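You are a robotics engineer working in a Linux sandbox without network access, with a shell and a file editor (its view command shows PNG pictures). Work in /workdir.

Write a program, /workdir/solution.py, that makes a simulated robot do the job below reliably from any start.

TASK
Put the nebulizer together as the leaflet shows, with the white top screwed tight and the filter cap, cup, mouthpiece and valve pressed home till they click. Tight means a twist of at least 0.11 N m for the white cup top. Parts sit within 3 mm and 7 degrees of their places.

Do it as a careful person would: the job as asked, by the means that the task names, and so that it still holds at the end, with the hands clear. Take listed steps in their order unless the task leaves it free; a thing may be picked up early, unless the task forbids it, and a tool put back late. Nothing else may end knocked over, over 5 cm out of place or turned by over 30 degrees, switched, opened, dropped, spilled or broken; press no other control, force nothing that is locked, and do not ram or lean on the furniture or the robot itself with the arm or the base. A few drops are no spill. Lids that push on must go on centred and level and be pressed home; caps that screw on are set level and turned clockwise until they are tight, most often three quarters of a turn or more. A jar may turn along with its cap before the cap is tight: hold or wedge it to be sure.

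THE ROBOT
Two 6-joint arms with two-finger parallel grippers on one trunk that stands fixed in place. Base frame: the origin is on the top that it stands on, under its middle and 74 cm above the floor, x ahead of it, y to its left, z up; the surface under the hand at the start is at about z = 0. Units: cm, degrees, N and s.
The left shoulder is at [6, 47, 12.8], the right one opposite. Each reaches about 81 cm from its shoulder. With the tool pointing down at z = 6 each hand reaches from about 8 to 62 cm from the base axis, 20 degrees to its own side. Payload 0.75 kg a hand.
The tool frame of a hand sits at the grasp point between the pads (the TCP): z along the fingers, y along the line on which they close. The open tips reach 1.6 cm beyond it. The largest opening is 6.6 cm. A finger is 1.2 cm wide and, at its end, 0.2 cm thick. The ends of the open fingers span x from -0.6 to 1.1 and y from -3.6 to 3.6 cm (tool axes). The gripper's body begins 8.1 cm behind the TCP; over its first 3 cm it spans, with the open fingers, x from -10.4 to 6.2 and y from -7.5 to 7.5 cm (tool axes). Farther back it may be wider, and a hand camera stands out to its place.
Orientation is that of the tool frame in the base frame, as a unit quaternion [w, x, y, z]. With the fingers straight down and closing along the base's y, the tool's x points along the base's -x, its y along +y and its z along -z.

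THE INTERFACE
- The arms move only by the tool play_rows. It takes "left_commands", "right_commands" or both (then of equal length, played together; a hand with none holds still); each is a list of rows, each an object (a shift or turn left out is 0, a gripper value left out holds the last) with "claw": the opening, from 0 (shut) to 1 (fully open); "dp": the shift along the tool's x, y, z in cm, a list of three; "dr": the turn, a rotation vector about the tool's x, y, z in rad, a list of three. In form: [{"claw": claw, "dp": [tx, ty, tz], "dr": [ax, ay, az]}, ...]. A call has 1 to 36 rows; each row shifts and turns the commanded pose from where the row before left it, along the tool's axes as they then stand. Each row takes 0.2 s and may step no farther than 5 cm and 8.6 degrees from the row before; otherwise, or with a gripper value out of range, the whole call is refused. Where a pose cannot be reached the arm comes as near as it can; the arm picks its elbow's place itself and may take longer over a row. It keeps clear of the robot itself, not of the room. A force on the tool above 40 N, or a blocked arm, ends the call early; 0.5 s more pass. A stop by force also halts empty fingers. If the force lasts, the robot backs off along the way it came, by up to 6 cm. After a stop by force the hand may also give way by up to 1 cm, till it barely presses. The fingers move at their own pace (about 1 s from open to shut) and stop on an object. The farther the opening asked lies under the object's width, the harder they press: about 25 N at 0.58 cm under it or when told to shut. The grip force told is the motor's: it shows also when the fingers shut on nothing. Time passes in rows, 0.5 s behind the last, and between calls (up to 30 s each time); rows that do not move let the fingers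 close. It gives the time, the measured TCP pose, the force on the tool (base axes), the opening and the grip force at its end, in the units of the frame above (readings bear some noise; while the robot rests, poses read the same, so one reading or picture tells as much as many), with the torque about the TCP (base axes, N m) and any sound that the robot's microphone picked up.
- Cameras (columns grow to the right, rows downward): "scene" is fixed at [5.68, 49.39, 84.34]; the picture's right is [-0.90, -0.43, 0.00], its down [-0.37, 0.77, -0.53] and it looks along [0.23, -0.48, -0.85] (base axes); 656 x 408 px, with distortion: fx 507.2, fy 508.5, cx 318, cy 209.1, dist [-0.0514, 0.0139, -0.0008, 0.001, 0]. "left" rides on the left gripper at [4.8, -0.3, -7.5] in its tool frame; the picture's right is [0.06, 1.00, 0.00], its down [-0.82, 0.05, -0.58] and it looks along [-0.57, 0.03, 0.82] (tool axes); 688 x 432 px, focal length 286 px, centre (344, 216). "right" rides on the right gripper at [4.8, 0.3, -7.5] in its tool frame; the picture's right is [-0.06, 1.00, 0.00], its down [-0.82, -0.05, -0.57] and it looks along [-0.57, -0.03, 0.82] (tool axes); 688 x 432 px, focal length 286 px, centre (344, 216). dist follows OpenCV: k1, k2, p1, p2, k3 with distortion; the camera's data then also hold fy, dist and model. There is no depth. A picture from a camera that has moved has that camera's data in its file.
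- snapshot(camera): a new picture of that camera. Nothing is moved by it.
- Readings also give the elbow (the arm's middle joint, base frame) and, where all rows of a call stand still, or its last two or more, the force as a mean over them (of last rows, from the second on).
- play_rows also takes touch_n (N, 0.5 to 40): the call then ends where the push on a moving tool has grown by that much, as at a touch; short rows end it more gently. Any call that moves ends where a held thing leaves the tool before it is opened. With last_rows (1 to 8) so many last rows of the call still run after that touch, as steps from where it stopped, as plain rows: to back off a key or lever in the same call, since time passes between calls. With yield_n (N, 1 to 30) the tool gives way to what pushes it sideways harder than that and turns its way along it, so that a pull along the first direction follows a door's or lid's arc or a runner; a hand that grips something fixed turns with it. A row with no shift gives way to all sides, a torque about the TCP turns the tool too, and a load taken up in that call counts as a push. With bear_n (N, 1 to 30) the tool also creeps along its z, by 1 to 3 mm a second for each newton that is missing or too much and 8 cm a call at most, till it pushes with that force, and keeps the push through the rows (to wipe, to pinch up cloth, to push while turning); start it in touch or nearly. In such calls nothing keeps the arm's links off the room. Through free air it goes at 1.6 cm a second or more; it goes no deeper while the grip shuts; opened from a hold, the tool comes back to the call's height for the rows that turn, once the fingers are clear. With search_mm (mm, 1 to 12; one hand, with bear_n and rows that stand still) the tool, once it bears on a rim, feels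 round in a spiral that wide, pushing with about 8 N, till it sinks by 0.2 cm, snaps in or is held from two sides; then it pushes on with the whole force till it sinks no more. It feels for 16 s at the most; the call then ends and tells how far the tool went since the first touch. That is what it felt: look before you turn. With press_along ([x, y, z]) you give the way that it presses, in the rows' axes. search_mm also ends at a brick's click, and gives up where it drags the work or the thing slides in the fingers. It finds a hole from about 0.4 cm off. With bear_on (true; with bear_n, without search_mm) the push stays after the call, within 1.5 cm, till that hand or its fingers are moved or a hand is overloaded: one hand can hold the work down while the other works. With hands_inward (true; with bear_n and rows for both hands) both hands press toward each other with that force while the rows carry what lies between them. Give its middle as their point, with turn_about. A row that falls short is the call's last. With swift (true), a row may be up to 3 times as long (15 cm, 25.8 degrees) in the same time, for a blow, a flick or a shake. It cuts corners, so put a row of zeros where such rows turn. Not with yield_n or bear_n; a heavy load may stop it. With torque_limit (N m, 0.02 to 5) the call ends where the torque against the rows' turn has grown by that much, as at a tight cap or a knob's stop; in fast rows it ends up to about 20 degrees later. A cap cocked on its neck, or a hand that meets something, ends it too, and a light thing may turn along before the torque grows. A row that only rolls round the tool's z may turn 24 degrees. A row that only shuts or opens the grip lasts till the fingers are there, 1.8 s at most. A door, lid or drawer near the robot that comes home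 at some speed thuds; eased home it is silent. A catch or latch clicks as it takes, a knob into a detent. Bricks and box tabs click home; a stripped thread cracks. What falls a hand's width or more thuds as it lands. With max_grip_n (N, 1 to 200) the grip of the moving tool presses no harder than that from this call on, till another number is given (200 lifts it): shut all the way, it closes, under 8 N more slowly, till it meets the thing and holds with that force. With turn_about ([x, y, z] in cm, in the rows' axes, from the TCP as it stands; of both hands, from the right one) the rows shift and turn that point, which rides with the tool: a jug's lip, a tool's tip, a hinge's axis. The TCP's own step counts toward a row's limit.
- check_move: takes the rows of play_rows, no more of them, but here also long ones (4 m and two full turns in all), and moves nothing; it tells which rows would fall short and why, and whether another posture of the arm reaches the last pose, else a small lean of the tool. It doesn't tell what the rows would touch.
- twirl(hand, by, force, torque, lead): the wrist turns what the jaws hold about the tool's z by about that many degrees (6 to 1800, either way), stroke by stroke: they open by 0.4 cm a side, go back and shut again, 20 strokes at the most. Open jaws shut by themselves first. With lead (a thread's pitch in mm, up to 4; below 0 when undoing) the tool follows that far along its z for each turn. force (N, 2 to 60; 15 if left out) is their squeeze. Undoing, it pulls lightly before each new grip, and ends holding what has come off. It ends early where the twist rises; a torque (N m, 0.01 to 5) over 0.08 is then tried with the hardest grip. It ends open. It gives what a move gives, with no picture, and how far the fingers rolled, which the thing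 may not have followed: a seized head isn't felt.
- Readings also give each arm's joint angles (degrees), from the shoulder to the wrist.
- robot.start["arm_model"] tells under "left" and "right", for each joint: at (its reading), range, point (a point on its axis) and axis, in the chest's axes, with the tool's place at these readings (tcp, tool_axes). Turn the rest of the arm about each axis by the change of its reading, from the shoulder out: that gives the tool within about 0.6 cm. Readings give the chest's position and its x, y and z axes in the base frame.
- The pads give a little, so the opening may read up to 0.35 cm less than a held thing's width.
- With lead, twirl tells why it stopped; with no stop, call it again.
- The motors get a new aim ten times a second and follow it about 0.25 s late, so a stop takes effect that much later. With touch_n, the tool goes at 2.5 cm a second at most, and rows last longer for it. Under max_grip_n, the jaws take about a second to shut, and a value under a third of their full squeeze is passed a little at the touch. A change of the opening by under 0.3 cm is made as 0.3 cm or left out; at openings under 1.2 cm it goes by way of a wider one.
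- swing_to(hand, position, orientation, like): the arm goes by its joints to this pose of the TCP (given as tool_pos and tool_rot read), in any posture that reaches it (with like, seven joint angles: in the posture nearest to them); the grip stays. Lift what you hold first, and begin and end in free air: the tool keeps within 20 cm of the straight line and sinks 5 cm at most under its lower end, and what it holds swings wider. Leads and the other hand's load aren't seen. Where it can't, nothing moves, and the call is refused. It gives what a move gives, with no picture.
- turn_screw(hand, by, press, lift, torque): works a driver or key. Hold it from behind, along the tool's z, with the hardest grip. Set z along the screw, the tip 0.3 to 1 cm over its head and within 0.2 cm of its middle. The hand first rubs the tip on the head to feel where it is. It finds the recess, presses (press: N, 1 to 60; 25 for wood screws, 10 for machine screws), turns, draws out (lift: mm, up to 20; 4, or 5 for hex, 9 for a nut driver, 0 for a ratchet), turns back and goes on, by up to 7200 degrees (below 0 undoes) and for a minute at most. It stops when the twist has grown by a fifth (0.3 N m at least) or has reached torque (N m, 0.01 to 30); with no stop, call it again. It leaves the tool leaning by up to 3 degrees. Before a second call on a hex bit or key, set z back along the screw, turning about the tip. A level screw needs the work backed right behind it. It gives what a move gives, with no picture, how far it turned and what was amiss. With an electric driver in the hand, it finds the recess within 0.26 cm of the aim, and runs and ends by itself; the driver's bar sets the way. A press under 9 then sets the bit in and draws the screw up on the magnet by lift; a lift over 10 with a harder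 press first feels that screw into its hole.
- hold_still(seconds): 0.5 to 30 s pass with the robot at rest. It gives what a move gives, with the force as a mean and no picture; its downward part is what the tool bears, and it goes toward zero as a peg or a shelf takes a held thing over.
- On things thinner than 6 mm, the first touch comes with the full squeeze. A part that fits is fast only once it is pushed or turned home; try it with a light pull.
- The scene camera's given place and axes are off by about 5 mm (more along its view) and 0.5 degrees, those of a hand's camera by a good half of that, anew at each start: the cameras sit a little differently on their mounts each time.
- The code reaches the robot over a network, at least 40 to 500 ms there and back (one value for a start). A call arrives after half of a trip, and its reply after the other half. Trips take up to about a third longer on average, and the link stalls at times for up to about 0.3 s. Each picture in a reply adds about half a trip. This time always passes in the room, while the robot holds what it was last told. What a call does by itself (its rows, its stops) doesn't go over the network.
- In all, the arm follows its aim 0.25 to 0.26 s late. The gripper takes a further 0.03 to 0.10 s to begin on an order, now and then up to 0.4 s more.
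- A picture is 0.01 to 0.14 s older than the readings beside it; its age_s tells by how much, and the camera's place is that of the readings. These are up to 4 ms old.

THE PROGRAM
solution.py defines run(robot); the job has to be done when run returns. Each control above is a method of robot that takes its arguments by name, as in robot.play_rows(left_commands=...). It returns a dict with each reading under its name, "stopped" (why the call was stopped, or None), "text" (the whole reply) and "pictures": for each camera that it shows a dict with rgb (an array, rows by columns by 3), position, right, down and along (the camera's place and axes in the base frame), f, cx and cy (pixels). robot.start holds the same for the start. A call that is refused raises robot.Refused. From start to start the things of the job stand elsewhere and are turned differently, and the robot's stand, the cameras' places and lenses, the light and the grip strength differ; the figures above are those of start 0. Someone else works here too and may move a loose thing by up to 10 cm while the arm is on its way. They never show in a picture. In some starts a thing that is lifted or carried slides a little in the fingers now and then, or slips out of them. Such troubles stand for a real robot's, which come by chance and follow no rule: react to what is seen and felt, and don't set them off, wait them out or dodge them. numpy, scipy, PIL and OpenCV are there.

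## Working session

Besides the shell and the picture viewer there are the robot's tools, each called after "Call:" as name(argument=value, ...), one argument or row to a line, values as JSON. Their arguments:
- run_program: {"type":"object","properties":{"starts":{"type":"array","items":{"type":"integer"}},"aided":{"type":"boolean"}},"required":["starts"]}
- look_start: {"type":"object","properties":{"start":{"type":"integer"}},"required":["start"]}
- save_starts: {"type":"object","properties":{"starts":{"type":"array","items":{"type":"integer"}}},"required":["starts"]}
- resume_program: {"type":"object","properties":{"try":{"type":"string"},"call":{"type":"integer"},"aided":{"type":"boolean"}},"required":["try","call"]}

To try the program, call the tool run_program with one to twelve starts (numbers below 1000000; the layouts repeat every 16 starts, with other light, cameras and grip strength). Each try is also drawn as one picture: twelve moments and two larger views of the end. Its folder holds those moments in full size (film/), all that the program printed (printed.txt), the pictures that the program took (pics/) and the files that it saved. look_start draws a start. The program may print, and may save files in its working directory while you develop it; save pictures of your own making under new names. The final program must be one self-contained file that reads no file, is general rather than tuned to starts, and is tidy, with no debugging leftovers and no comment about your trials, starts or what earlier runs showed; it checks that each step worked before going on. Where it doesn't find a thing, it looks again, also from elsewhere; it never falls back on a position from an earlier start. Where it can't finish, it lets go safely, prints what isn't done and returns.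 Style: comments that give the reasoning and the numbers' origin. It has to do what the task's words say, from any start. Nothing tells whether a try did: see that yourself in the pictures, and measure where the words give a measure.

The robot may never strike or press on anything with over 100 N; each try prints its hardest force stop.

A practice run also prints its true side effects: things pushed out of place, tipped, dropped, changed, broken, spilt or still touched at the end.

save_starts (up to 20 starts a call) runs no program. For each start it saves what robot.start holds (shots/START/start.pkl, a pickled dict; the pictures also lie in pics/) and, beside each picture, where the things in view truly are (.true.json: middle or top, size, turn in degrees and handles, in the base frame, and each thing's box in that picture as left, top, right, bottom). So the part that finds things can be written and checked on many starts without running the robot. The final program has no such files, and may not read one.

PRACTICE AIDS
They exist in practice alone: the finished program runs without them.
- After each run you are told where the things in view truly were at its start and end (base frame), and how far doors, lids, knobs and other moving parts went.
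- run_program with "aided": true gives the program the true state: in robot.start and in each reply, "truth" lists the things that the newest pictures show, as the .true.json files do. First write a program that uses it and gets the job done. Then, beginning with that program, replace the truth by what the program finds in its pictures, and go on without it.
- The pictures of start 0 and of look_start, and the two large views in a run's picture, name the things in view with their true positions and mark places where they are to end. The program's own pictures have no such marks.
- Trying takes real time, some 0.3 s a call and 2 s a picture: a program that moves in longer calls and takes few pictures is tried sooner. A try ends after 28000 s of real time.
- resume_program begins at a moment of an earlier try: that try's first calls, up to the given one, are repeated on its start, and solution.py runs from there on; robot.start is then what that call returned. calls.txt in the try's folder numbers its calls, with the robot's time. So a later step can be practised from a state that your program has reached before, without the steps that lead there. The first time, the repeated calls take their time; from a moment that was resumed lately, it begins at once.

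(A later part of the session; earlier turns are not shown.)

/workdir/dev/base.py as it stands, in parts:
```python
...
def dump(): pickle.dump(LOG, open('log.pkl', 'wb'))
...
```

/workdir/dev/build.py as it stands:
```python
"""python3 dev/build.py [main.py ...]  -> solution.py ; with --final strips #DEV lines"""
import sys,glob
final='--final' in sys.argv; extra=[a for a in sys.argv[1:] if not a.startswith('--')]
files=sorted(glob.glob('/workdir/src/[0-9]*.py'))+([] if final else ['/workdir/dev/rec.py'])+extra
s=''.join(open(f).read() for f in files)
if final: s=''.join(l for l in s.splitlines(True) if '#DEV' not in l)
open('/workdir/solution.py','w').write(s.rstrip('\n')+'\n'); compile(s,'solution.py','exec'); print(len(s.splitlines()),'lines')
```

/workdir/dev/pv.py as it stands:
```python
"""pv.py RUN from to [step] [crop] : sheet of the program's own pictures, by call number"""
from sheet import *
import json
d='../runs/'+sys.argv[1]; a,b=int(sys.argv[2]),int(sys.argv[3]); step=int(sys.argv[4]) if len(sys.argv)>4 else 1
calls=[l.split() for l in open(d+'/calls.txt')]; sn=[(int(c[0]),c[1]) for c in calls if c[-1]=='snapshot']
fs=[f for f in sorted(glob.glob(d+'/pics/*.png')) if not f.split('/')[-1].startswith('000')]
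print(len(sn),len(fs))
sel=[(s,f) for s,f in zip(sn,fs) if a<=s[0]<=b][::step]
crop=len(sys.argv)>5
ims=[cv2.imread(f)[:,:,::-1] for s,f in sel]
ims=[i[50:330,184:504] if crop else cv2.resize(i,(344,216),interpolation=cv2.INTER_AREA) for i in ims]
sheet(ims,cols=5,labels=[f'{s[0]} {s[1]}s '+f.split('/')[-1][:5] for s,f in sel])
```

View /tmp/a.png

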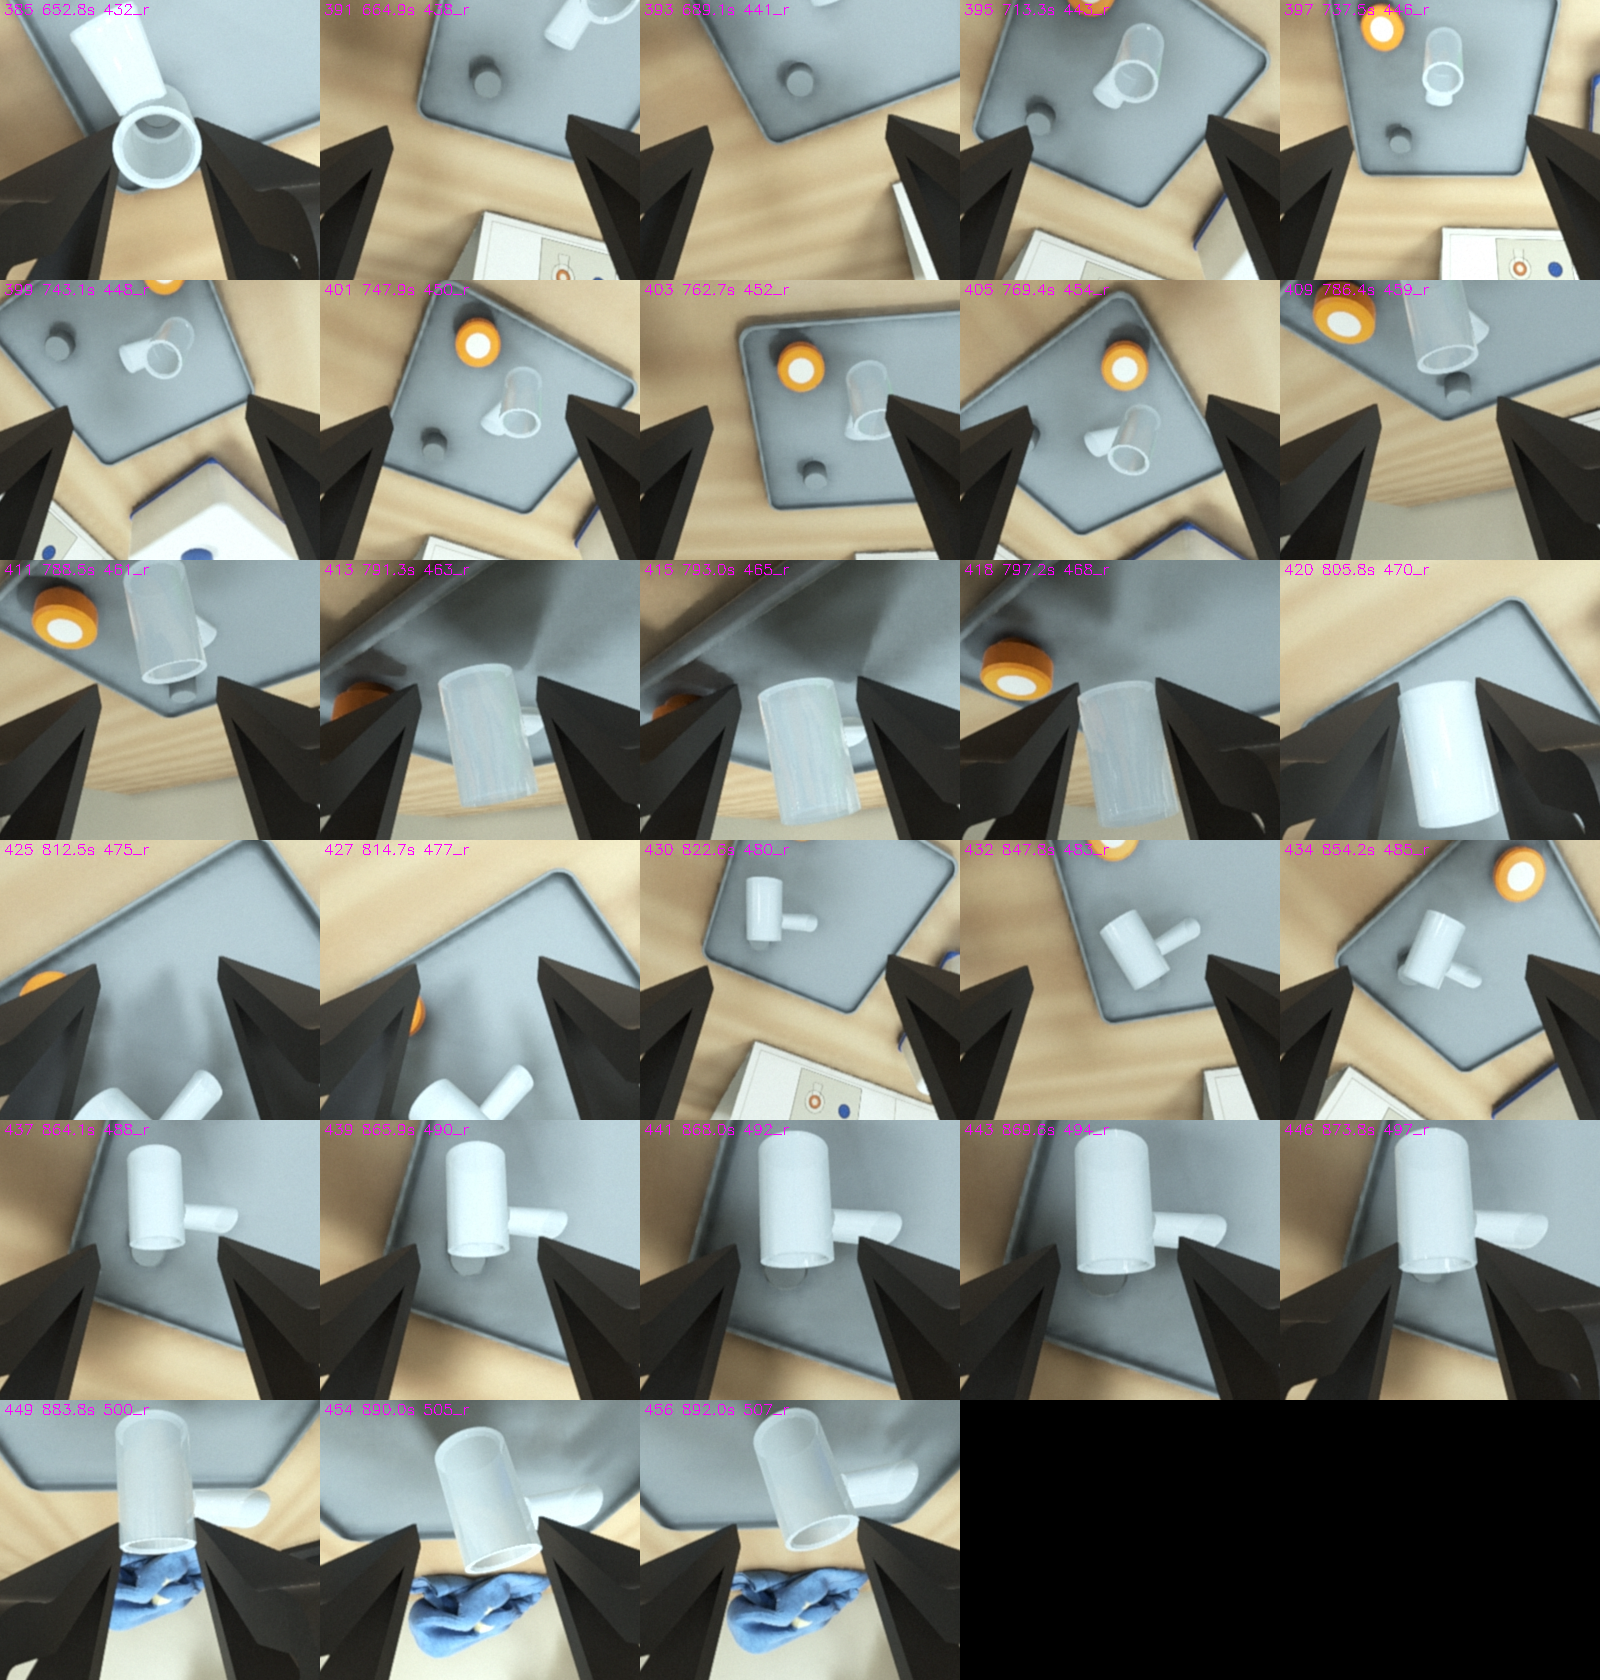

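```bash
cd /workdir/dev && python3 pv.py 027_start210 457 560 1 c
```

```text
262 262
```

View /tmp/a.png

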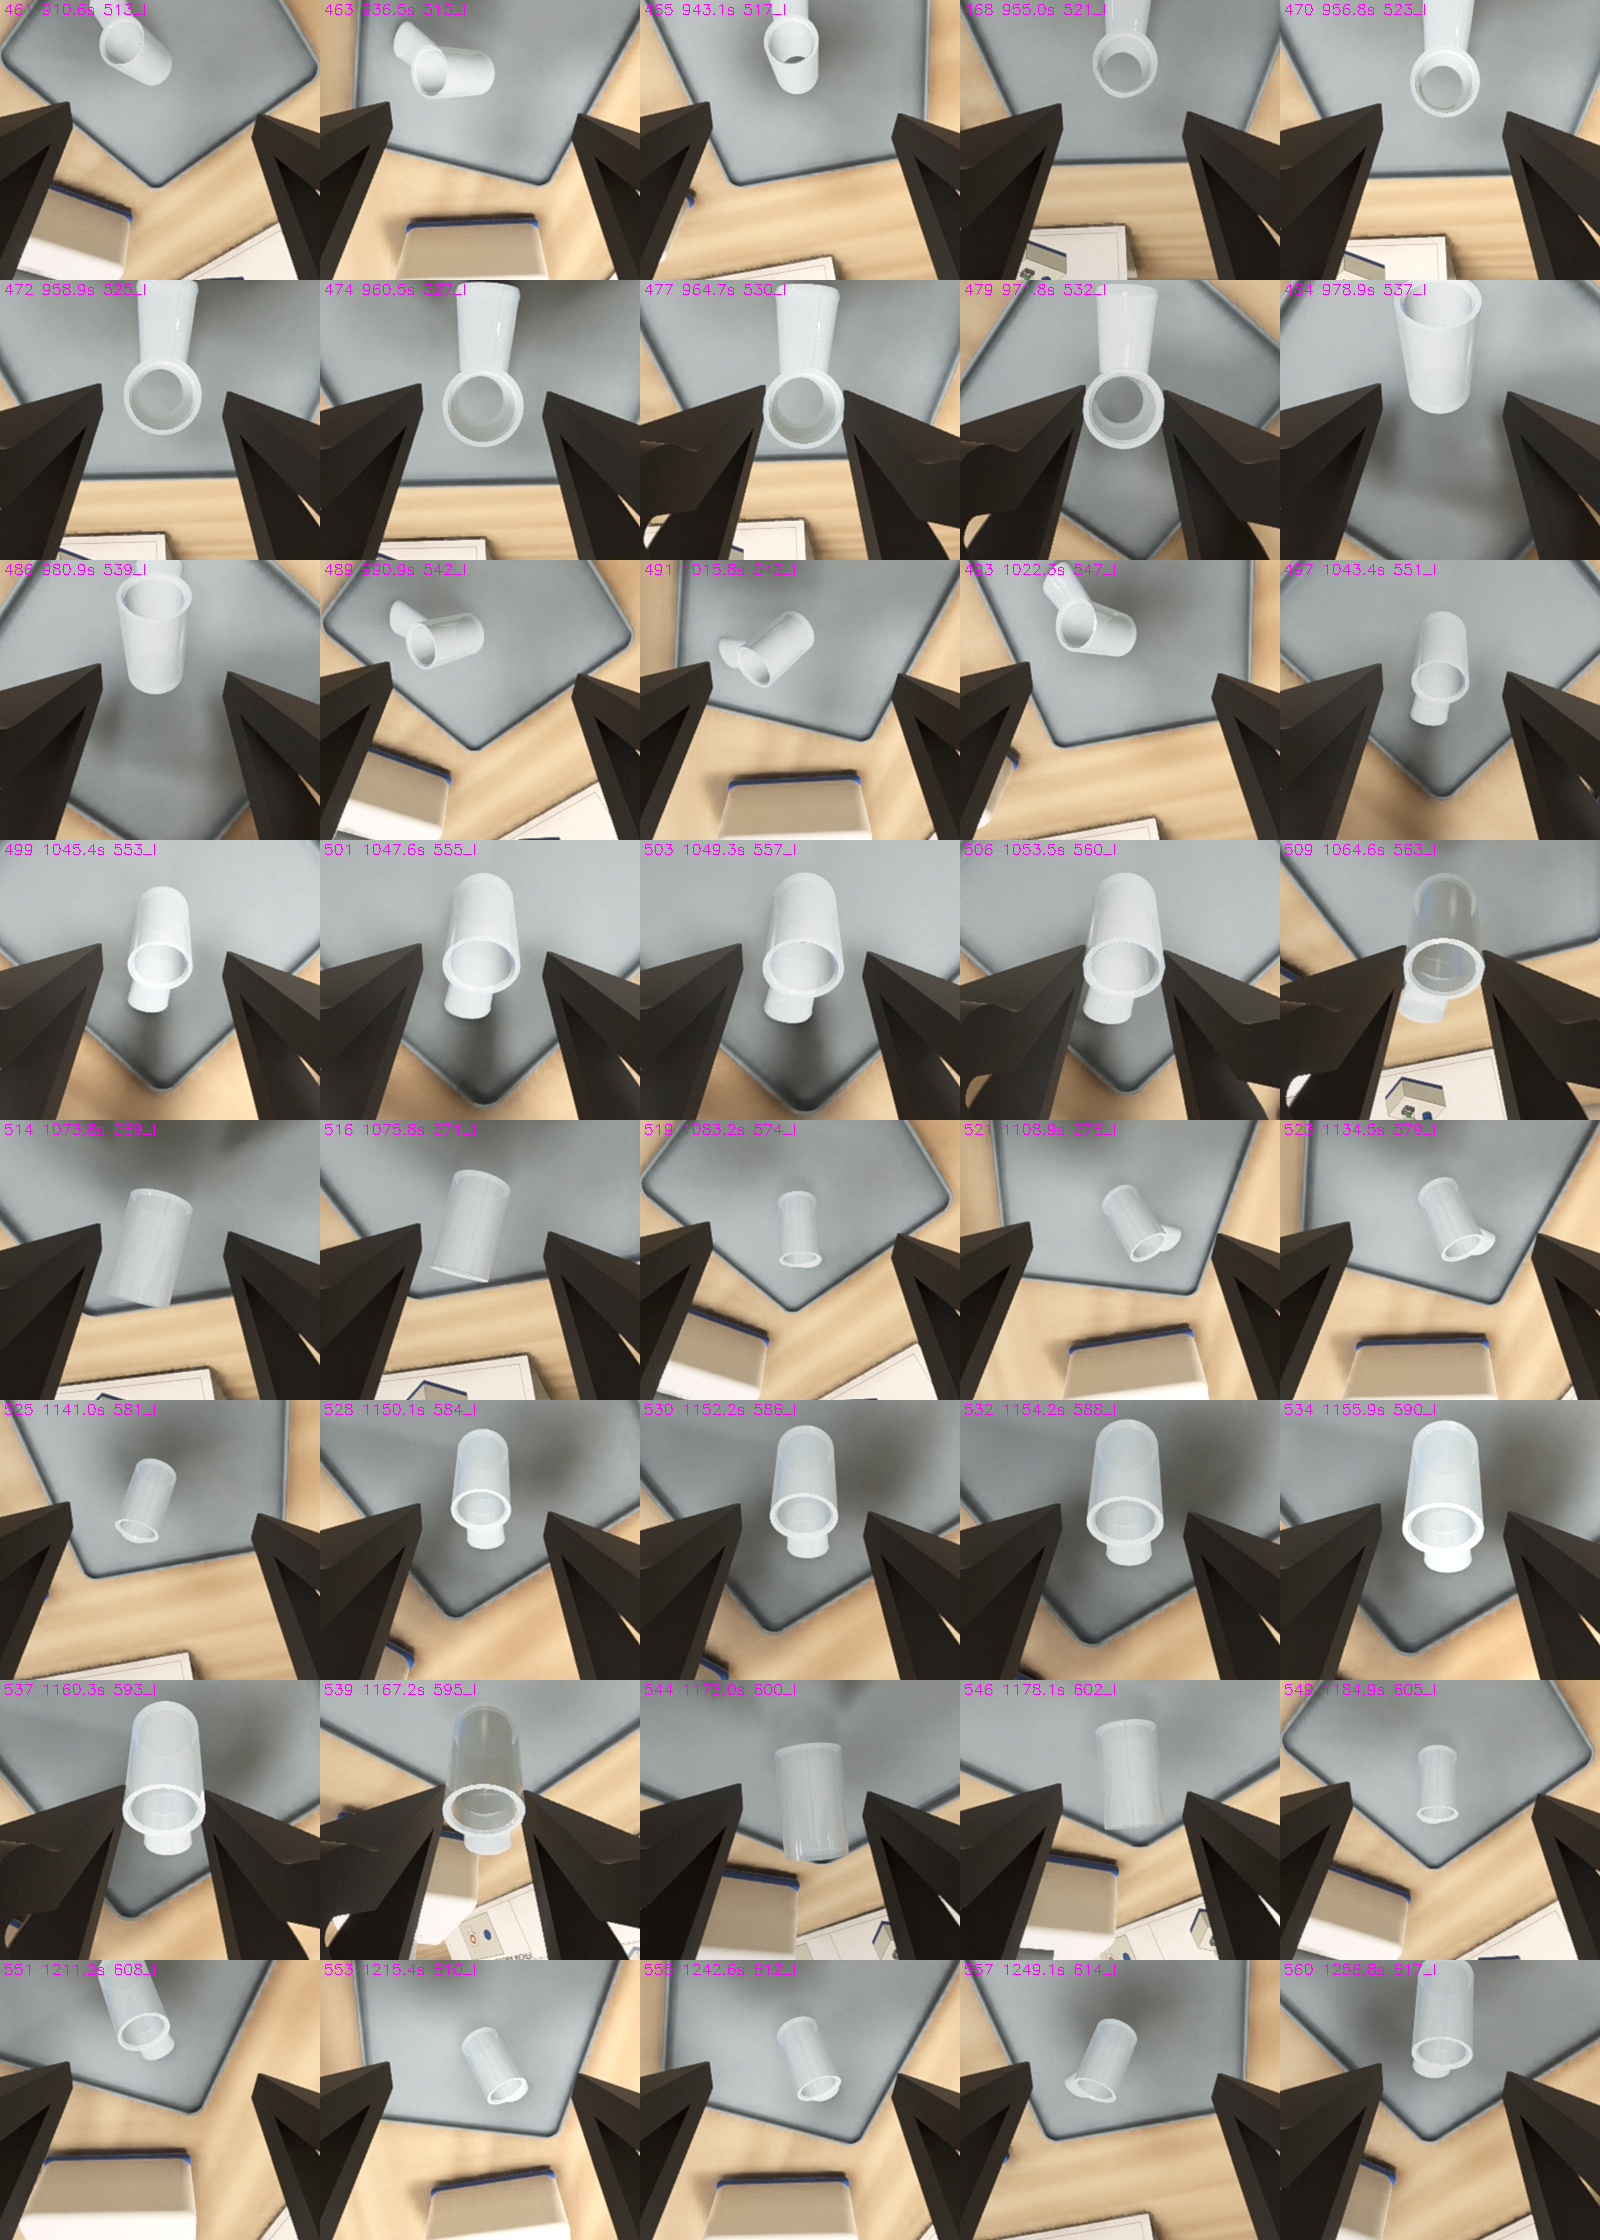

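```bash
cd /workdir/dev && python3 pv.py 027_start219 400 500 1 c
```

```text
212 212
```

View /tmp/a.png

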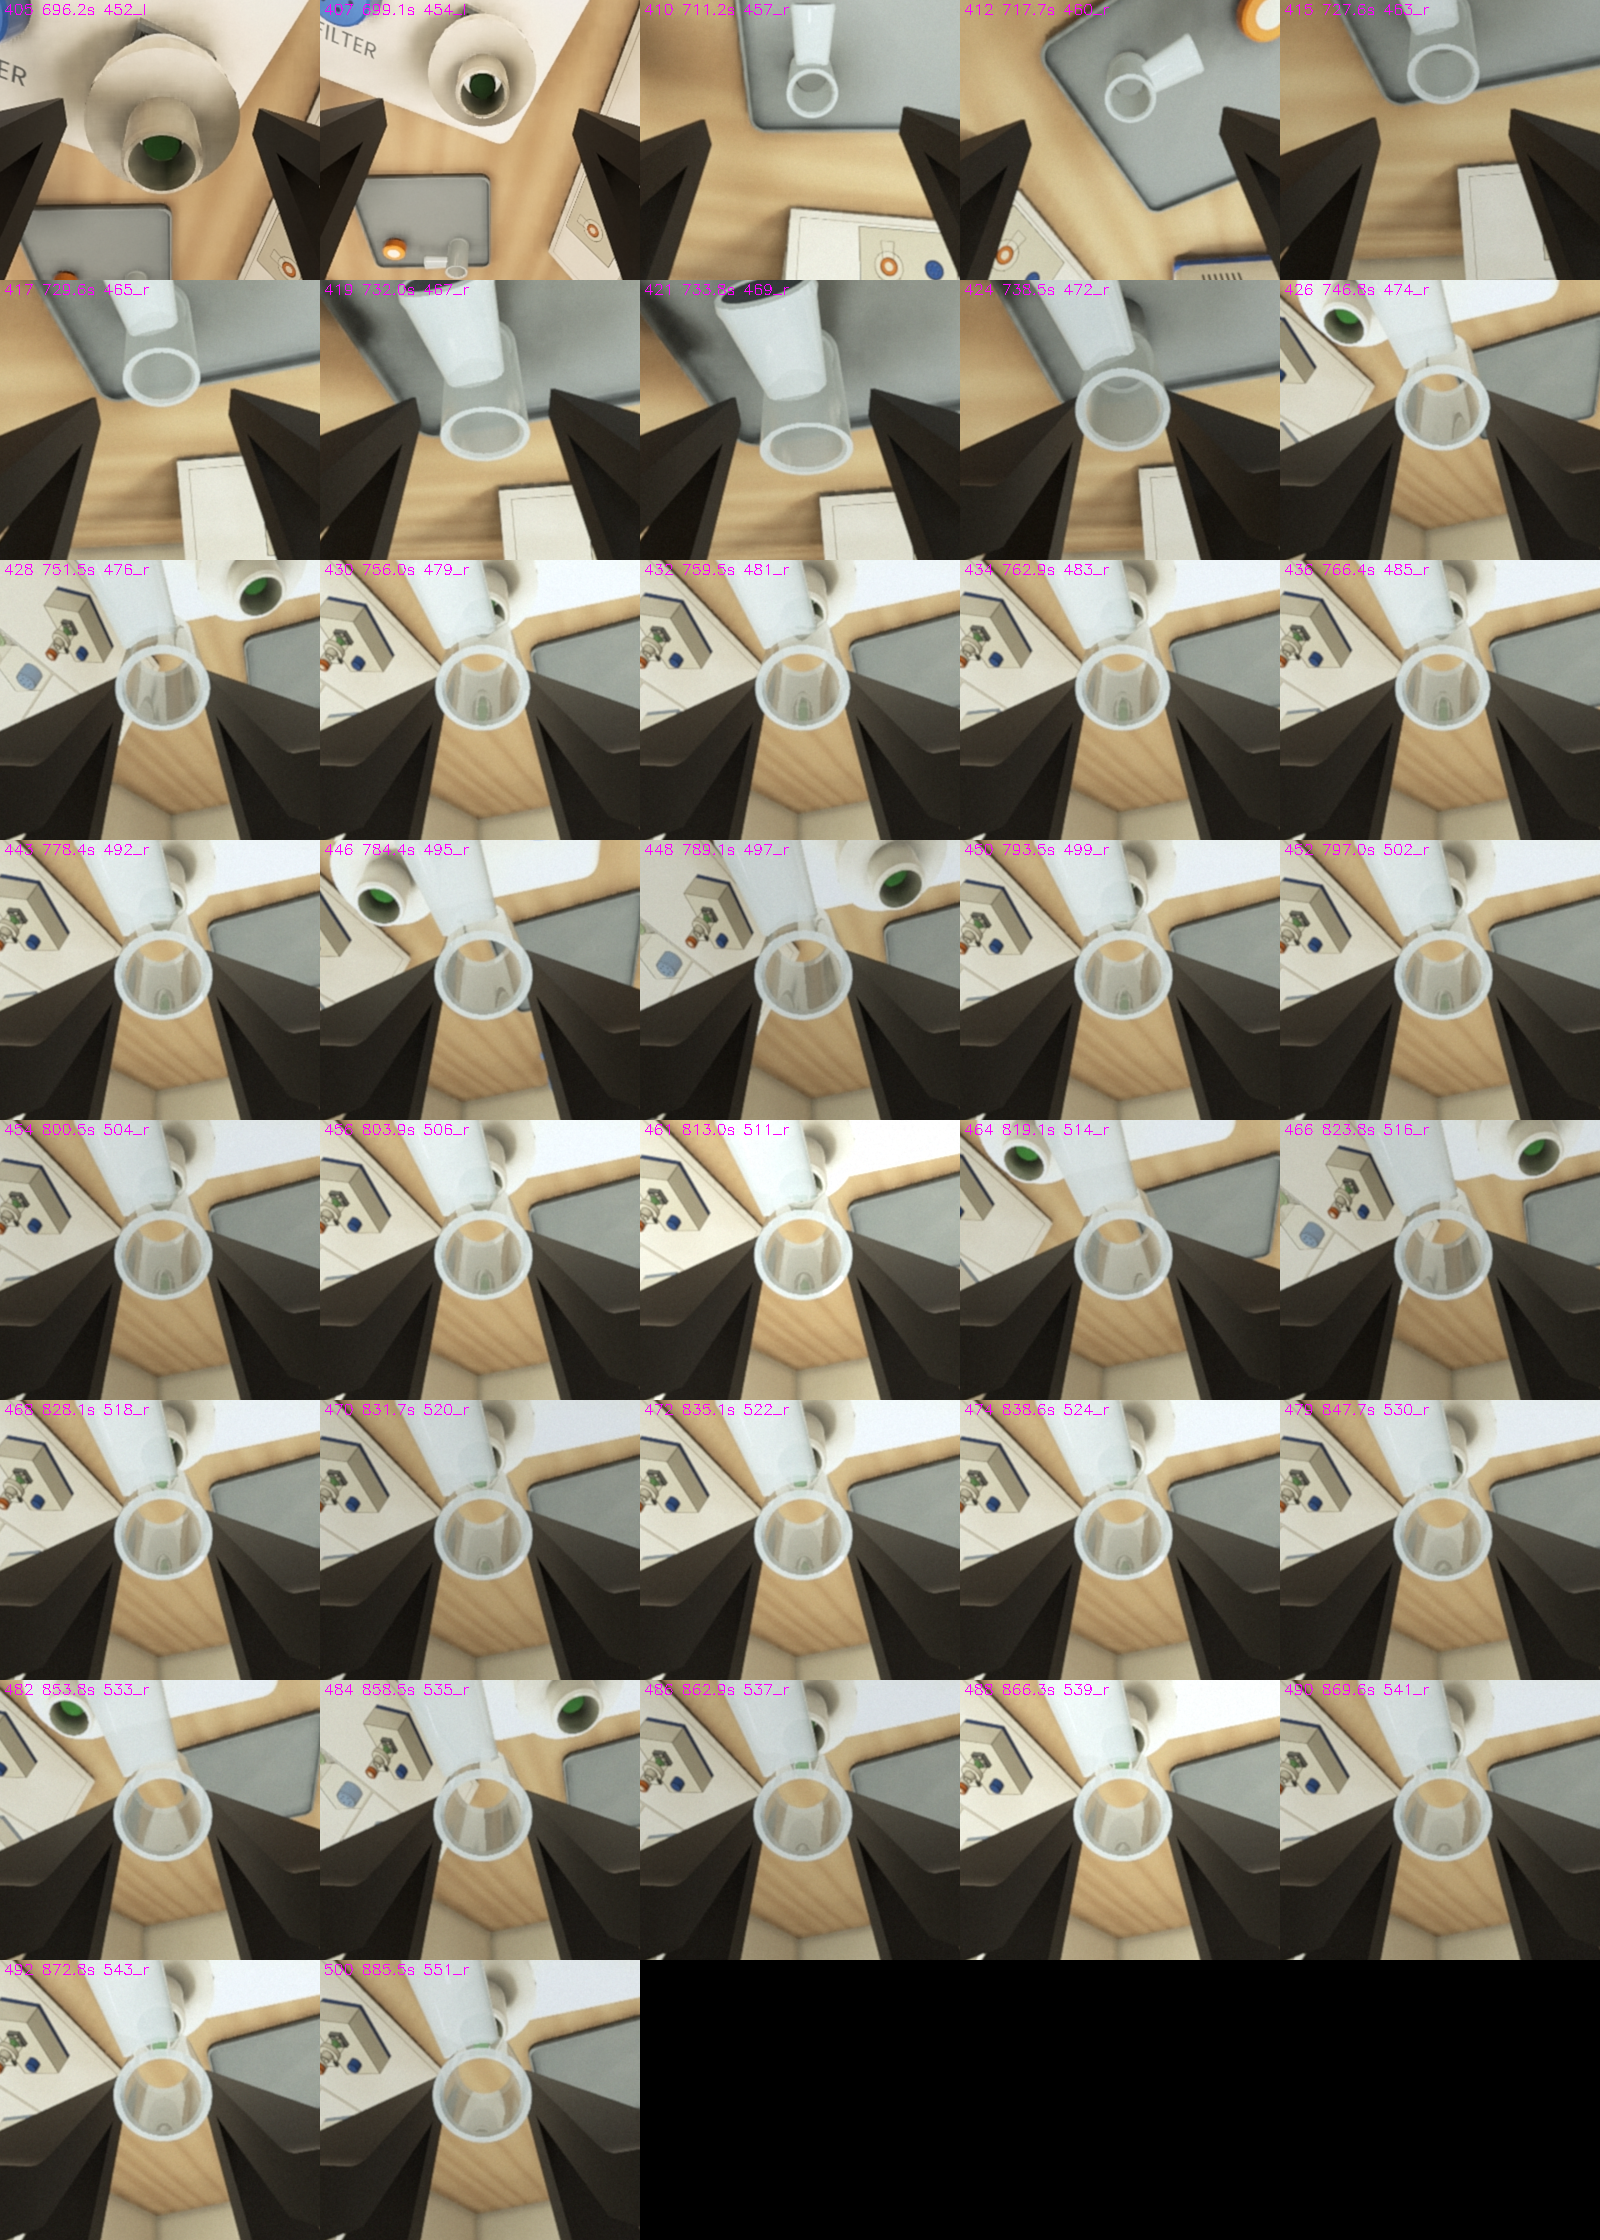

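```bash
cd /workdir && python3 dev/build.py
```

```text
2016 lines
```

Call:
run_program(
  starts=[219,209,210],
  aided=true,
)

```text
start 219: the program ran to its end; ended at 963 s after 560 calls; force stops 0; side effects: none; picture: runs/028_start219/film.png
truly, at the start (base frame, cm): nebulizer compressor middle [27.5, 3.5, 4.6], turned -18.0 degrees; air filter middle [23.4, 32.2, 1.4], turned -101.0 degrees; green baffle middle [22.0, -18.3, 2.9], turned -82.0 degrees; blue filter cap middle [22.1, 25.3, 1.6], turned -101.0 degrees; nebulizer cup middle [29.6, 27.4, 3.3], turned -101.0 degrees; white cup top middle [29.5, -17.5, 2.1], turned -82.0 degrees; clear mouthpiece middle [29.7, -25.3, 2.7], turned -82.0 degrees; orange valve middle [22.4, -25.8, 1.3], turned -82.0 degrees; gray peg tray middle [26.5, -21.7, 1.0], turned -82.0 degrees; small gray tray middle [26.2, 28.1, 0.6], turned -101.0 degrees; nebulizer leaflet middle [53.2, -3.7, 13.3], turned -89.0 degrees
truly, at the end (base frame, cm): nebulizer compressor middle [27.4, 3.7, 4.6], turned -18.0 degrees; blue filter cap middle [23.1, 5.1, 9.0], turned -151.0 degrees; white cup top middle [30.7, 2.7, 14.2], turned -124.0 degrees; clear mouthpiece middle [30.3, 1.3, 16.1], turned -17.0 degrees; orange valve middle [30.7, 2.7, 18.6], turned -128.0 degrees; blue pajama top middle [28.7, 56.9, 3.0], its own corners (two of the hem, then the upper outer ends) [[31.2, 57.9, 1.2], [28.9, 58.7, 0.1], [22.5, 65.5, 0.1], [31.7, 47.0, 1.6]], the middle of its top edge [23.6, 54.9, 0.2], 22% lying open; small gray tray middle [26.2, 28.1, 0.6], turned -101.0 degrees; gray peg tray middle [26.5, -21.7, 1.0], turned -82.0 degrees
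cup TROUBLE the cup does not go in
cup TROUBLE the cup does not go in
The nebulizer is put together.

start 209: the program ran to its end; ended at 814 s after 530 calls; force stops 0; side effects: none; picture: runs/028_start209/film.png
truly, at the start (base frame, cm): nebulizer compressor middle [32.7, 7.8, 4.6], turned 77.0 degrees; air filter middle [28.2, 34.0, 1.4], turned -93.0 degrees; green baffle middle [33.4, -13.4, 2.9], turned -98.0 degrees; blue filter cap middle [27.9, 27.0, 1.6], turned -93.0 degrees; nebulizer cup middle [35.0, 30.1, 3.3], turned -93.0 degrees; white cup top middle [40.7, -14.8, 2.1], turned -98.0 degrees; clear mouthpiece middle [38.7, -22.3, 2.7], turned -98.0 degrees; orange valve middle [31.6, -20.7, 1.3], turned -98.0 degrees; gray peg tray middle [36.7, -18.0, 1.0], turned -98.0 degrees; nebulizer leaflet middle [57.9, 17.6, 13.3], turned -94.0 degrees; small gray tray middle [31.5, 30.3, 0.6], turned -93.0 degrees
truly, at the end (base frame, cm): nebulizer compressor middle [32.5, 7.9, 4.6], turned 77.0 degrees; blue filter cap middle [31.5, 3.5, 9.0], turned -166.0 degrees; white cup top middle [33.3, 11.3, 14.2], turned -18.0 degrees; clear mouthpiece middle [34.7, 10.9, 16.2], turned 76.0 degrees; orange valve middle [33.3, 11.3, 18.6], turned -13.0 degrees; blue pajama top middle [33.7, 61.9, 3.0], its own corners (two of the hem, then the upper outer ends) [[36.2, 62.9, 1.2], [33.9, 63.7, 0.1], [27.5, 70.5, 0.1], [36.7, 52.0, 1.6]], the middle of its top edge [28.6, 59.9, 0.2], 22% lying open; small gray tray middle [31.5, 30.3, 0.6], turned -93.0 degrees; gray peg tray middle [36.7, -18.1, 1.0], turned -99.0 degrees
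cup TROUBLE the cup has been moved
The nebulizer is put together.

start 210: the program ran to its end; ended at 847 s after 510 calls; force stops 0; side effects: none; picture: runs/028_start210/film.png
truly, at the start (base frame, cm): nebulizer compressor middle [36.2, -7.9, 4.6], turned 104.0 degrees; air filter middle [28.7, 18.7, 1.4], turned -96.0 degrees; green baffle middle [29.5, -26.5, 2.9], turned -91.0 degrees; blue filter cap middle [27.9, 11.7, 1.6], turned -96.0 degrees; nebulizer cup middle [35.3, 14.5, 3.3], turned -96.0 degrees; white cup top middle [37.0, -26.9, 2.1], turned -91.0 degrees; clear mouthpiece middle [36.0, -34.5, 2.7], turned -91.0 degrees; orange valve middle [28.7, -34.0, 1.3], turned -91.0 degrees; blue pajama top middle [33.7, 46.9, 3.0], its own corners (two of the hem, then the upper outer ends) [[36.2, 47.9, 1.2], [33.9, 48.7, 0.1], [27.5, 55.5, 0.1], [36.7, 37.0, 1.6]], the middle of its top edge [28.7, 44.9, 0.2], 22% lying open; gray peg tray middle [33.4, -30.5, 1.0], turned -91.0 degrees; nebulizer leaflet middle [60.7, -9.9, 13.3], turned -92.0 degrees; small gray tray middle [31.8, 14.8, 0.6], turned -96.0 degrees
truly, at the end (base frame, cm): nebulizer compressor middle [35.0, -7.7, 4.6], turned 109.0 degrees; blue filter cap middle [36.4, -12.0, 9.0], turned -107.0 degrees; nebulizer cup middle [33.8, -4.4, 10.7], turned -72.0 degrees; white cup top middle [33.8, -4.4, 14.2], turned -98.0 degrees; clear mouthpiece middle [35.2, -4.0, 16.1], turned 109.0 degrees; orange valve middle [33.8, -4.4, 18.6], turned -62.0 degrees; blue pajama top middle [33.7, 46.9, 3.0], its own corners (two of the hem, then the upper outer ends) [[36.2, 47.9, 1.2], [33.9, 48.7, 0.1], [27.5, 55.5, 0.1], [36.7, 37.0, 1.6]], the middle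 of its top edge [28.7, 44.9, 0.2], 22% lying open; gray peg tray middle [33.4, -30.5, 1.0], turned -91.0 degrees; small gray tray middle [31.8, 14.8, 0.6], turned -96.0 degrees
cup TROUBLE the cup does not go in
The nebulizer is put together.
```

```bash
cd /workdir && cat > dev/peek.py <<'EOF'
import pickle
def run(robot):
    out = [robot.start]
    for side in ('right', 'left'):
        r = robot.snapshot(camera=side); out.append(r)
        print(side, r.get(side + '_tool_pos'), r.get(side + '_tool_rot'), r.get(side + '_width'))
        for t in r.get('truth') or []:
            if any(k in t['name'] for k in ('mouth', 'top', 'compr')) and 'pajama' not in t['name']: print('  ', t['name'], t['centre'], t.get('yaw'), t.get('tilt'), t.get('foot_top_z'))
    pickle.dump(out, open('peek.pkl', 'wb'))
    print(list(robot.start), list(robot.start.get('pictures', {})))
EOF
cp dev/peek.py solution.py; sed -n 424,446p runs/027_start219/calls.txt; cd dev; grep -n "fit mouth" ../runs/028_start219/log.txt; python3 y1.py mouthpiece | tail -62
```

```text
424 738.5 s snapshot
425 746.4 s play_rows
426 746.8 s snapshot
427 751.1 s play_rows
428 751.5 s snapshot
429 755.7 s play_rows
430 756.0 s snapshot
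431 759.2 s play_rows
432 759.5 s snapshot
433 762.5 s play_rows
434 762.9 s snapshot
435 766.0 s play_rows
436 766.4 s snapshot
437 769.5 s play_rows
438 770.7 s play_rows
439 773.1 s play_rows
440 774.8 s play_rows
441 776.4 s play_rows
442 778.0 s play_rows
443 778.4 s snapshot
444 781.8 s play_rows
445 784.1 s play_rows
446 784.4 s snapshot
531:[424] == fit mouthpiece 0
015_start16 r pitch 27 true-est (hand x,y,z) [-0.18  0.01  0.07] yaw true    0 est -0.2 tilt 0 rest 0.59 FAIL
015_start16 r pitch 24 true-est (hand x,y,z) [-0.06 -0.03  0.01] yaw true    0 est  0.3 tilt 1 rest 0.39 
015_start17 r pitch 36 true-est (hand x,y,z) [-0.13 -0.12 -0.05] yaw true    0 est  0.0 tilt 0 rest 0.77 
015_start18 r pitch 10 true-est (hand x,y,z) [-0.15 -0.04  0.04] yaw true    0 est  0.2 tilt 1 rest 0.03 
015_start25 r pitch 29 true-est (hand x,y,z) [-0.08 -0.03  0.07] yaw true  -45 est -44.8 tilt 2 rest 1.13 FAIL
015_start25 r pitch 29 true-est (hand x,y,z) [-0.04  0.05  0.09] yaw true  -45 est -44.9 tilt 1 rest 0.92 
015_start31 r pitch  0 true-est (hand x,y,z) [-0.1   0.12  0.01] yaw true    0 est -0.0 tilt 0 rest 0.23 
017_start33 r pitch 35 true-est (hand x,y,z) [-0.07 -0.11 -0.02] yaw true    0 est -0.3 tilt 0 rest 0.76 
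017_start35 r pitch  9 true-est (hand x,y,z) [-0.09  0.05 -0.02] yaw true    1 est  0.1 tilt 0 rest 1.63 FAIL
017_start35 r pitch  5 true-est (hand x,y,z) [-0.02  0.01  0.03] yaw true    1 est -0.2 tilt 0 rest 0.15 
017_start36 r pitch 12 true-est (hand x,y,z) [0.   0.06 0.  ] yaw true   -2 est -0.1 tilt 0 rest -0.19 
017_start37 r pitch  9 true-est (hand x,y,z) [-0.14  0.06 -0.04] yaw true    1 est  0.1 tilt 0 rest 0.07 
017_start41 r pitch 30 true-est (hand x,y,z) [-0.03  0.05  0.09] yaw true   44 est 44.4 tilt 1 rest 1.07 
017_start41 l pitch 18 true-est (hand x,y,z) [-0.06 -0.03  0.17] yaw true    2 est  0.1 tilt 4 rest 0.18 
017_start46 r pitch 35 true-est (hand x,y,z) [-0.06  0.05  0.01] yaw true    0 est -0.1 tilt 0 rest 0.01 
22_start102 r pitch  0 true-est (hand x,y,z) [ 0.02 -0.09  0.03] yaw true    0 est  0.2 tilt 0 rest -0.04 
22_start108 r pitch 28 true-est (hand x,y,z) [-0.07  0.06  0.04] yaw true    0 est  0.4 tilt 0 rest 0.06 
22_start116 r pitch 10 true-est (hand x,y,z) [ 0.07 -0.01 -0.03] yaw true   -3 est  0.0 tilt 0 rest 0.04 
22_start118 r pitch  0 true-est (hand x,y,z) [ 0.07 -0.01 -0.01] yaw true    0 est -0.2 tilt 0 rest 0.06 
22_start143 r pitch  2 true-est (hand x,y,z) [-0.2   0.11 -0.16] yaw true    0 est  1.0 tilt 3 rest -0.01 
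22_start148 r pitch 10 true-est (hand x,y,z) [ 0.05 -0.08 -0.01] yaw true    0 est -0.2 tilt 0 rest 0.2 
22_start149 r pitch  4 true-est (hand x,y,z) [-0.01 -0.03  0.02] yaw true    0 est  0.0 tilt 0 rest 0.44 
22_start161 r pitch 35 true-est (hand x,y,z) [-0.06 -0.01 -0.03] yaw true    1 est  0.5 tilt 0 rest 0.98 
22_start161 l pitch  0 true-est (hand x,y,z) [0.04 0.01 0.04] yaw true    0 est -0.1 tilt 1 rest -0.0 
22_start167 r pitch 16 true-est (hand x,y,z) [ 0.01  0.   -0.03] yaw true    0 est -0.0 tilt 1 rest -0.02 
22_start169 r pitch 28 true-est (hand x,y,z) [-0.12  0.01 -0.01] yaw true  -45 est -45.0 tilt 1 rest 0.92 
22_start169 l pitch 19 true-est (hand x,y,z) [-0.08  0.05 -0.03] yaw true    0 est -0.1 tilt 1 rest 1.68 FAIL
22_start169 l pitch 19 true-est (hand x,y,z) [0.02 0.01 0.04] yaw true    1 est  0.0 tilt 1 rest -0.2 
22_start179 r pitch  9 true-est (hand x,y,z) [-0.06  0.01  0.06] yaw true    0 est  0.2 tilt 1 rest -0.01 
022_start26 r pitch 16 true-est (hand x,y,z) [ 0.1  -0.13  0.07] yaw true   -2 est  0.1 tilt 1 rest 0.17 
023_start20 r pitch  9 true-est (hand x,y,z) [-0.01 -0.09 -0.09] yaw true    0 est  0.1 tilt 0 rest -0.0 
023_start22 r pitch  0 true-est (hand x,y,z) [ 0.06 -0.03  0.03] yaw true    0 est  0.1 tilt 0 rest 0.08 
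023_start24 r pitch 20 true-est (hand x,y,z) [-0.1  -0.03 -0.03] yaw true    0 est  0.1 tilt 0 rest -0.01 
023_start39 r pitch 10 true-est (hand x,y,z) [-0.    0.   -0.06] yaw true   -1 est -0.4 tilt 0 rest 0.04 
023_start42 r pitch 28 true-est (hand x,y,z) [ 0.01 -0.03  0.06] yaw true    0 est -0.2 tilt 0 rest 1.19 FAIL
023_start42 r pitch 26 true-est (hand x,y,z) [-0.19 -0.05  0.  ] yaw true    1 est  0.2 tilt 1 rest -0.02 
24_start169 r pitch 27 true-est (hand x,y,z) [-0.19 -0.04  0.01] yaw true  -45 est -45.0 tilt 0 rest 0.89 
24_start169 l pitch 21 true-est (hand x,y,z) [-0.11 -0.08  0.06] yaw true    1 est  0.5 tilt 1 rest 0.17 
024_start40 r pitch 20 true-est (hand x,y,z) [-0.02  0.15 -0.05] yaw true   -3 est -0.1 tilt 0 rest -0.17 
024_start51 r pitch  9 true-est (hand x,y,z) [-0.05  0.08  0.02] yaw true    0 est -0.0 tilt 0 rest 0.12 
024_start56 r pitch 20 true-est (hand x,y,z) [-0.07  0.07 -0.04] yaw true   -2 est  0.4 tilt 1 rest 0.25 
024_start57 r pitch 27 true-est (hand x,y,z) [ 0.03 -0.    0.05] yaw true  -45 est 44.9 tilt 0 rest 0.88 
024_start57 l pitch 17 true-est (hand x,y,z) [ 0.05 -0.06  0.02] yaw true    0 est -0.3 tilt 1 rest -0.28 
024_start58 r pitch 28 true-est (hand x,y,z) [-0.02  0.02  0.09] yaw true    0 est  0.0 tilt 0 rest 0.72 
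024_start60 r pitch 22 true-est (hand x,y,z) [-0.01  0.03  0.04] yaw true   -1 est -0.4 tilt 1 rest 0.08 
024_start63 r pitch  0 true-est (hand x,y,z) [-0.15  0.1  -0.02] yaw true    0 est -0.0 tilt 0 rest -0.02 
025_start65 r pitch 32 true-est (hand x,y,z) [-0.08 -0.02 -0.01] yaw true   -1 est -0.5 tilt 1 rest 0.89 
025_start65 l pitch  0 true-est (hand x,y,z) [-0.02 -0.06  0.01] yaw true   -2 est -0.2 tilt 3 rest 0.02 
025_start66 r pitch 10 true-est (hand x,y,z) [-0.07 -0.02  0.01] yaw true    0 est  0.0 tilt 0 rest 0.43 
025_start69 r pitch  9 true-est (hand x,y,z) [-0.12  0.07  0.  ] yaw true    0 est -0.1 tilt 0 rest 0.02 
025_start73 r pitch 27 true-est (hand x,y,z) [-0.01 -0.01  0.06] yaw true  -45 est 44.9 tilt 1 rest 0.71 
025_start73 l pitch 20 true-est (hand x,y,z) [ 0.04 -0.02  0.09] yaw true    1 est  0.0 tilt 2 rest -0.2 
025_start75 r pitch  9 true-est (hand x,y,z) [-0.15 -0.01 -0.03] yaw true    0 est -0.2 tilt 0 rest 0.04 
025_start77 r pitch 21 true-est (hand x,y,z) [-0.06  0.08  0.01] yaw true    0 est -0.3 tilt 0 rest 0.1 
025_start78 r pitch 36 true-est (hand x,y,z) [-0.1  -0.04 -0.02] yaw true   -2 est -0.2 tilt 1 rest -0.1 
025_start79 r pitch  0 true-est (hand x,y,z) [-0.03  0.06  0.02] yaw true   -1 est -0.2 tilt 0 rest -0.07 Traceback (most recent call last):
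  File "/workdir/dev/y1.py", line 5, in <module>
    L=pickle.load(open(d+'/log.pkl','rb')); K=pickle.load(open(d+'/kept.pkl','rb')); txt=open(d+'/log.txt').read().split('\n'); cur=None
                  ~~~~^^^^^^^^^^^^^^^^^^^
FileNotFoundError: [Errno 2] No such file or directory: '../runs/027_start208/log.pkl'
```

Call:
resume_program(
  try="027_start219",
  call=436,
  aided=true,
)

```text
start 219: the program ran to its end; ended at 768 s after 2 calls; force stops 1, the hardest at 40 N; side effects: nb mouthpiece is still touched; picture: runs/029_start219/film.png
truly, at the start (base frame, cm): nebulizer compressor middle [27.5, 3.5, 4.6], turned -18.0 degrees; air filter middle [23.4, 32.2, 1.4], turned -101.0 degrees; green baffle middle [22.0, -18.3, 2.9], turned -82.0 degrees; blue filter cap middle [22.1, 25.3, 1.6], turned -101.0 degrees; nebulizer cup middle [29.6, 27.4, 3.3], turned -101.0 degrees; white cup top middle [29.5, -17.5, 2.1], turned -82.0 degrees; clear mouthpiece middle [29.7, -25.3, 2.7], turned -82.0 degrees; orange valve middle [22.4, -25.8, 1.3], turned -82.0 degrees; gray peg tray middle [26.5, -21.7, 1.0], turned -82.0 degrees; small gray tray middle [26.2, 28.1, 0.6], turned -101.0 degrees; nebulizer leaflet middle [53.2, -3.7, 13.3], turned -89.0 degrees
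truly, at the end (base frame, cm): nebulizer compressor middle [27.4, 4.3, 4.6], turned -16.0 degrees; green baffle middle [30.8, 3.3, 12.3], turned -50.0 degrees; blue filter cap middle [23.1, 5.6, 9.0], turned -151.0 degrees; nebulizer cup middle [30.8, 3.3, 10.7], turned 161.0 degrees; white cup top middle [30.8, 3.3, 14.2], turned -101.0 degrees; clear mouthpiece middle [30.7, 2.2, 17.9], turned -11.0 degrees; orange valve middle [22.3, -25.9, 1.3], turned -82.0 degrees; blue pajama top middle [28.7, 56.9, 3.0], its own corners (two of the hem, then the upper outer ends) [[31.2, 57.9, 1.2], [28.9, 58.7, 0.1], [22.5, 65.5, 0.1], [31.7, 47.0, 1.6]], the middle of its top edge [23.6, 54.9, 0.2], 22% lying open; nebulizer leaflet middle [53.2, -3.7, 13.3], turned -89.0 degrees; small gray tray middle [26.2, 28.1, 0.6], turned -101.0 degrees; gray peg tray middle [26.5, -21.8, 1.0], turned -82.0 degrees
right None None None
   nebulizer compressor [27.4, 4.3, 4.6] -16.0 0 [0.0, 9.1]
   white cup top [30.8, 3.3, 14.2] -101.0 0 [12.5, 15.9]
   clear mouthpiece [30.7, 2.2, 17.9] -11.0 23 [14.6, 21.2]
left None None None
   nebulizer compressor [27.4, 4.3, 4.6] -16.0 0 [0.0, 9.1]
   white cup top [30.8, 3.3, 14.2] -101.0 0 [12.5, 15.9]
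   clear mouthpiece [30.7, 2.2, 17.9] -11.0 23 [14.6, 21.2]
['stopped', 'text', 'clock', 'left_tool_pos', 'left_tool_rot', 'left_force', 'left_torque', 'left_width', 'left_gripper_force', 'left_joint angles', 'left_elbow', 'right_tool_pos', 'right_tool_rot', 'right_force', 'right_torque', 'right_width', 'right_gripper_force', 'right_joint angles', 'right_elbow', 'chest position', 'chest axes', 'stops so far', 'taken', 'truth', 'pictures', 'arm_model'] ['right']
```

Call:
resume_program(
  try="027_start219",
  call=422,
  aided=true,
)

```text
start 219: the program ran to its end; ended at 737 s after 2 calls; force stops 1, the hardest at 40 N; side effects: nb mouthpiece is still touched; picture: runs/030_start219/film.png
truly, at the start (base frame, cm): nebulizer compressor middle [27.5, 3.5, 4.6], turned -18.0 degrees; air filter middle [23.4, 32.2, 1.4], turned -101.0 degrees; green baffle middle [22.0, -18.3, 2.9], turned -82.0 degrees; blue filter cap middle [22.1, 25.3, 1.6], turned -101.0 degrees; nebulizer cup middle [29.6, 27.4, 3.3], turned -101.0 degrees; white cup top middle [29.5, -17.5, 2.1], turned -82.0 degrees; clear mouthpiece middle [29.7, -25.3, 2.7], turned -82.0 degrees; orange valve middle [22.4, -25.8, 1.3], turned -82.0 degrees; gray peg tray middle [26.5, -21.7, 1.0], turned -82.0 degrees; small gray tray middle [26.2, 28.1, 0.6], turned -101.0 degrees; nebulizer leaflet middle [53.2, -3.7, 13.3], turned -89.0 degrees
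truly, at the end (base frame, cm): nebulizer compressor middle [27.4, 4.3, 4.6], turned -16.0 degrees; green baffle middle [30.8, 3.3, 12.3], turned -50.0 degrees; blue filter cap middle [23.1, 5.6, 9.0], turned -151.0 degrees; white cup top middle [30.8, 3.3, 14.2], turned -101.0 degrees; clear mouthpiece middle [29.6, -25.3, 2.7], turned -83.0 degrees; orange valve middle [22.4, -25.8, 1.3], turned -82.0 degrees; gray peg tray middle [26.5, -21.7, 1.0], turned -82.0 degrees; blue pajama top middle [28.7, 56.9, 3.0], its own corners (two of the hem, then the upper outer ends) [[31.2, 57.9, 1.2], [28.9, 58.7, 0.1], [22.5, 65.5, 0.1], [31.7, 47.0, 1.6]], the middle of its top edge [23.6, 54.9, 0.2], 22% lying open; small gray tray middle [26.2, 28.1, 0.6], turned -101.0 degrees; nebulizer leaflet middle [53.2, -3.7, 13.3], turned -89.0 degrees
right None None None
   nebulizer compressor [27.4, 4.3, 4.6] -16.0 0 [0.0, 9.1]
   white cup top [30.8, 3.3, 14.2] -101.0 0 [12.5, 15.9]
   clear mouthpiece [29.6, -25.3, 2.7] -83.0 1 [0.4, 4.9]
left None None None
   nebulizer compressor [27.4, 4.3, 4.6] -16.0 0 [0.0, 9.1]
   white cup top [30.8, 3.3, 14.2] -101.0 0 [12.5, 15.9]
   clear mouthpiece [29.6, -25.3, 2.7] -83.0 1 [0.4, 4.9]
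['stopped', 'text', 'clock', 'left_tool_pos', 'left_tool_rot', 'left_force', 'left_mean force', 'left_torque', 'left_width', 'left_gripper_force', 'left_joint angles', 'left_elbow', 'right_tool_pos', 'right_tool_rot', 'right_force', 'right_mean force', 'right_torque', 'right_width', 'right_gripper_force', 'right_joint angles', 'right_elbow', "right joints allow a turn about the tool's z of", 'chest position', 'chest axes', 'stops so far', 'truth', 'pictures', 'arm_model'] []
```

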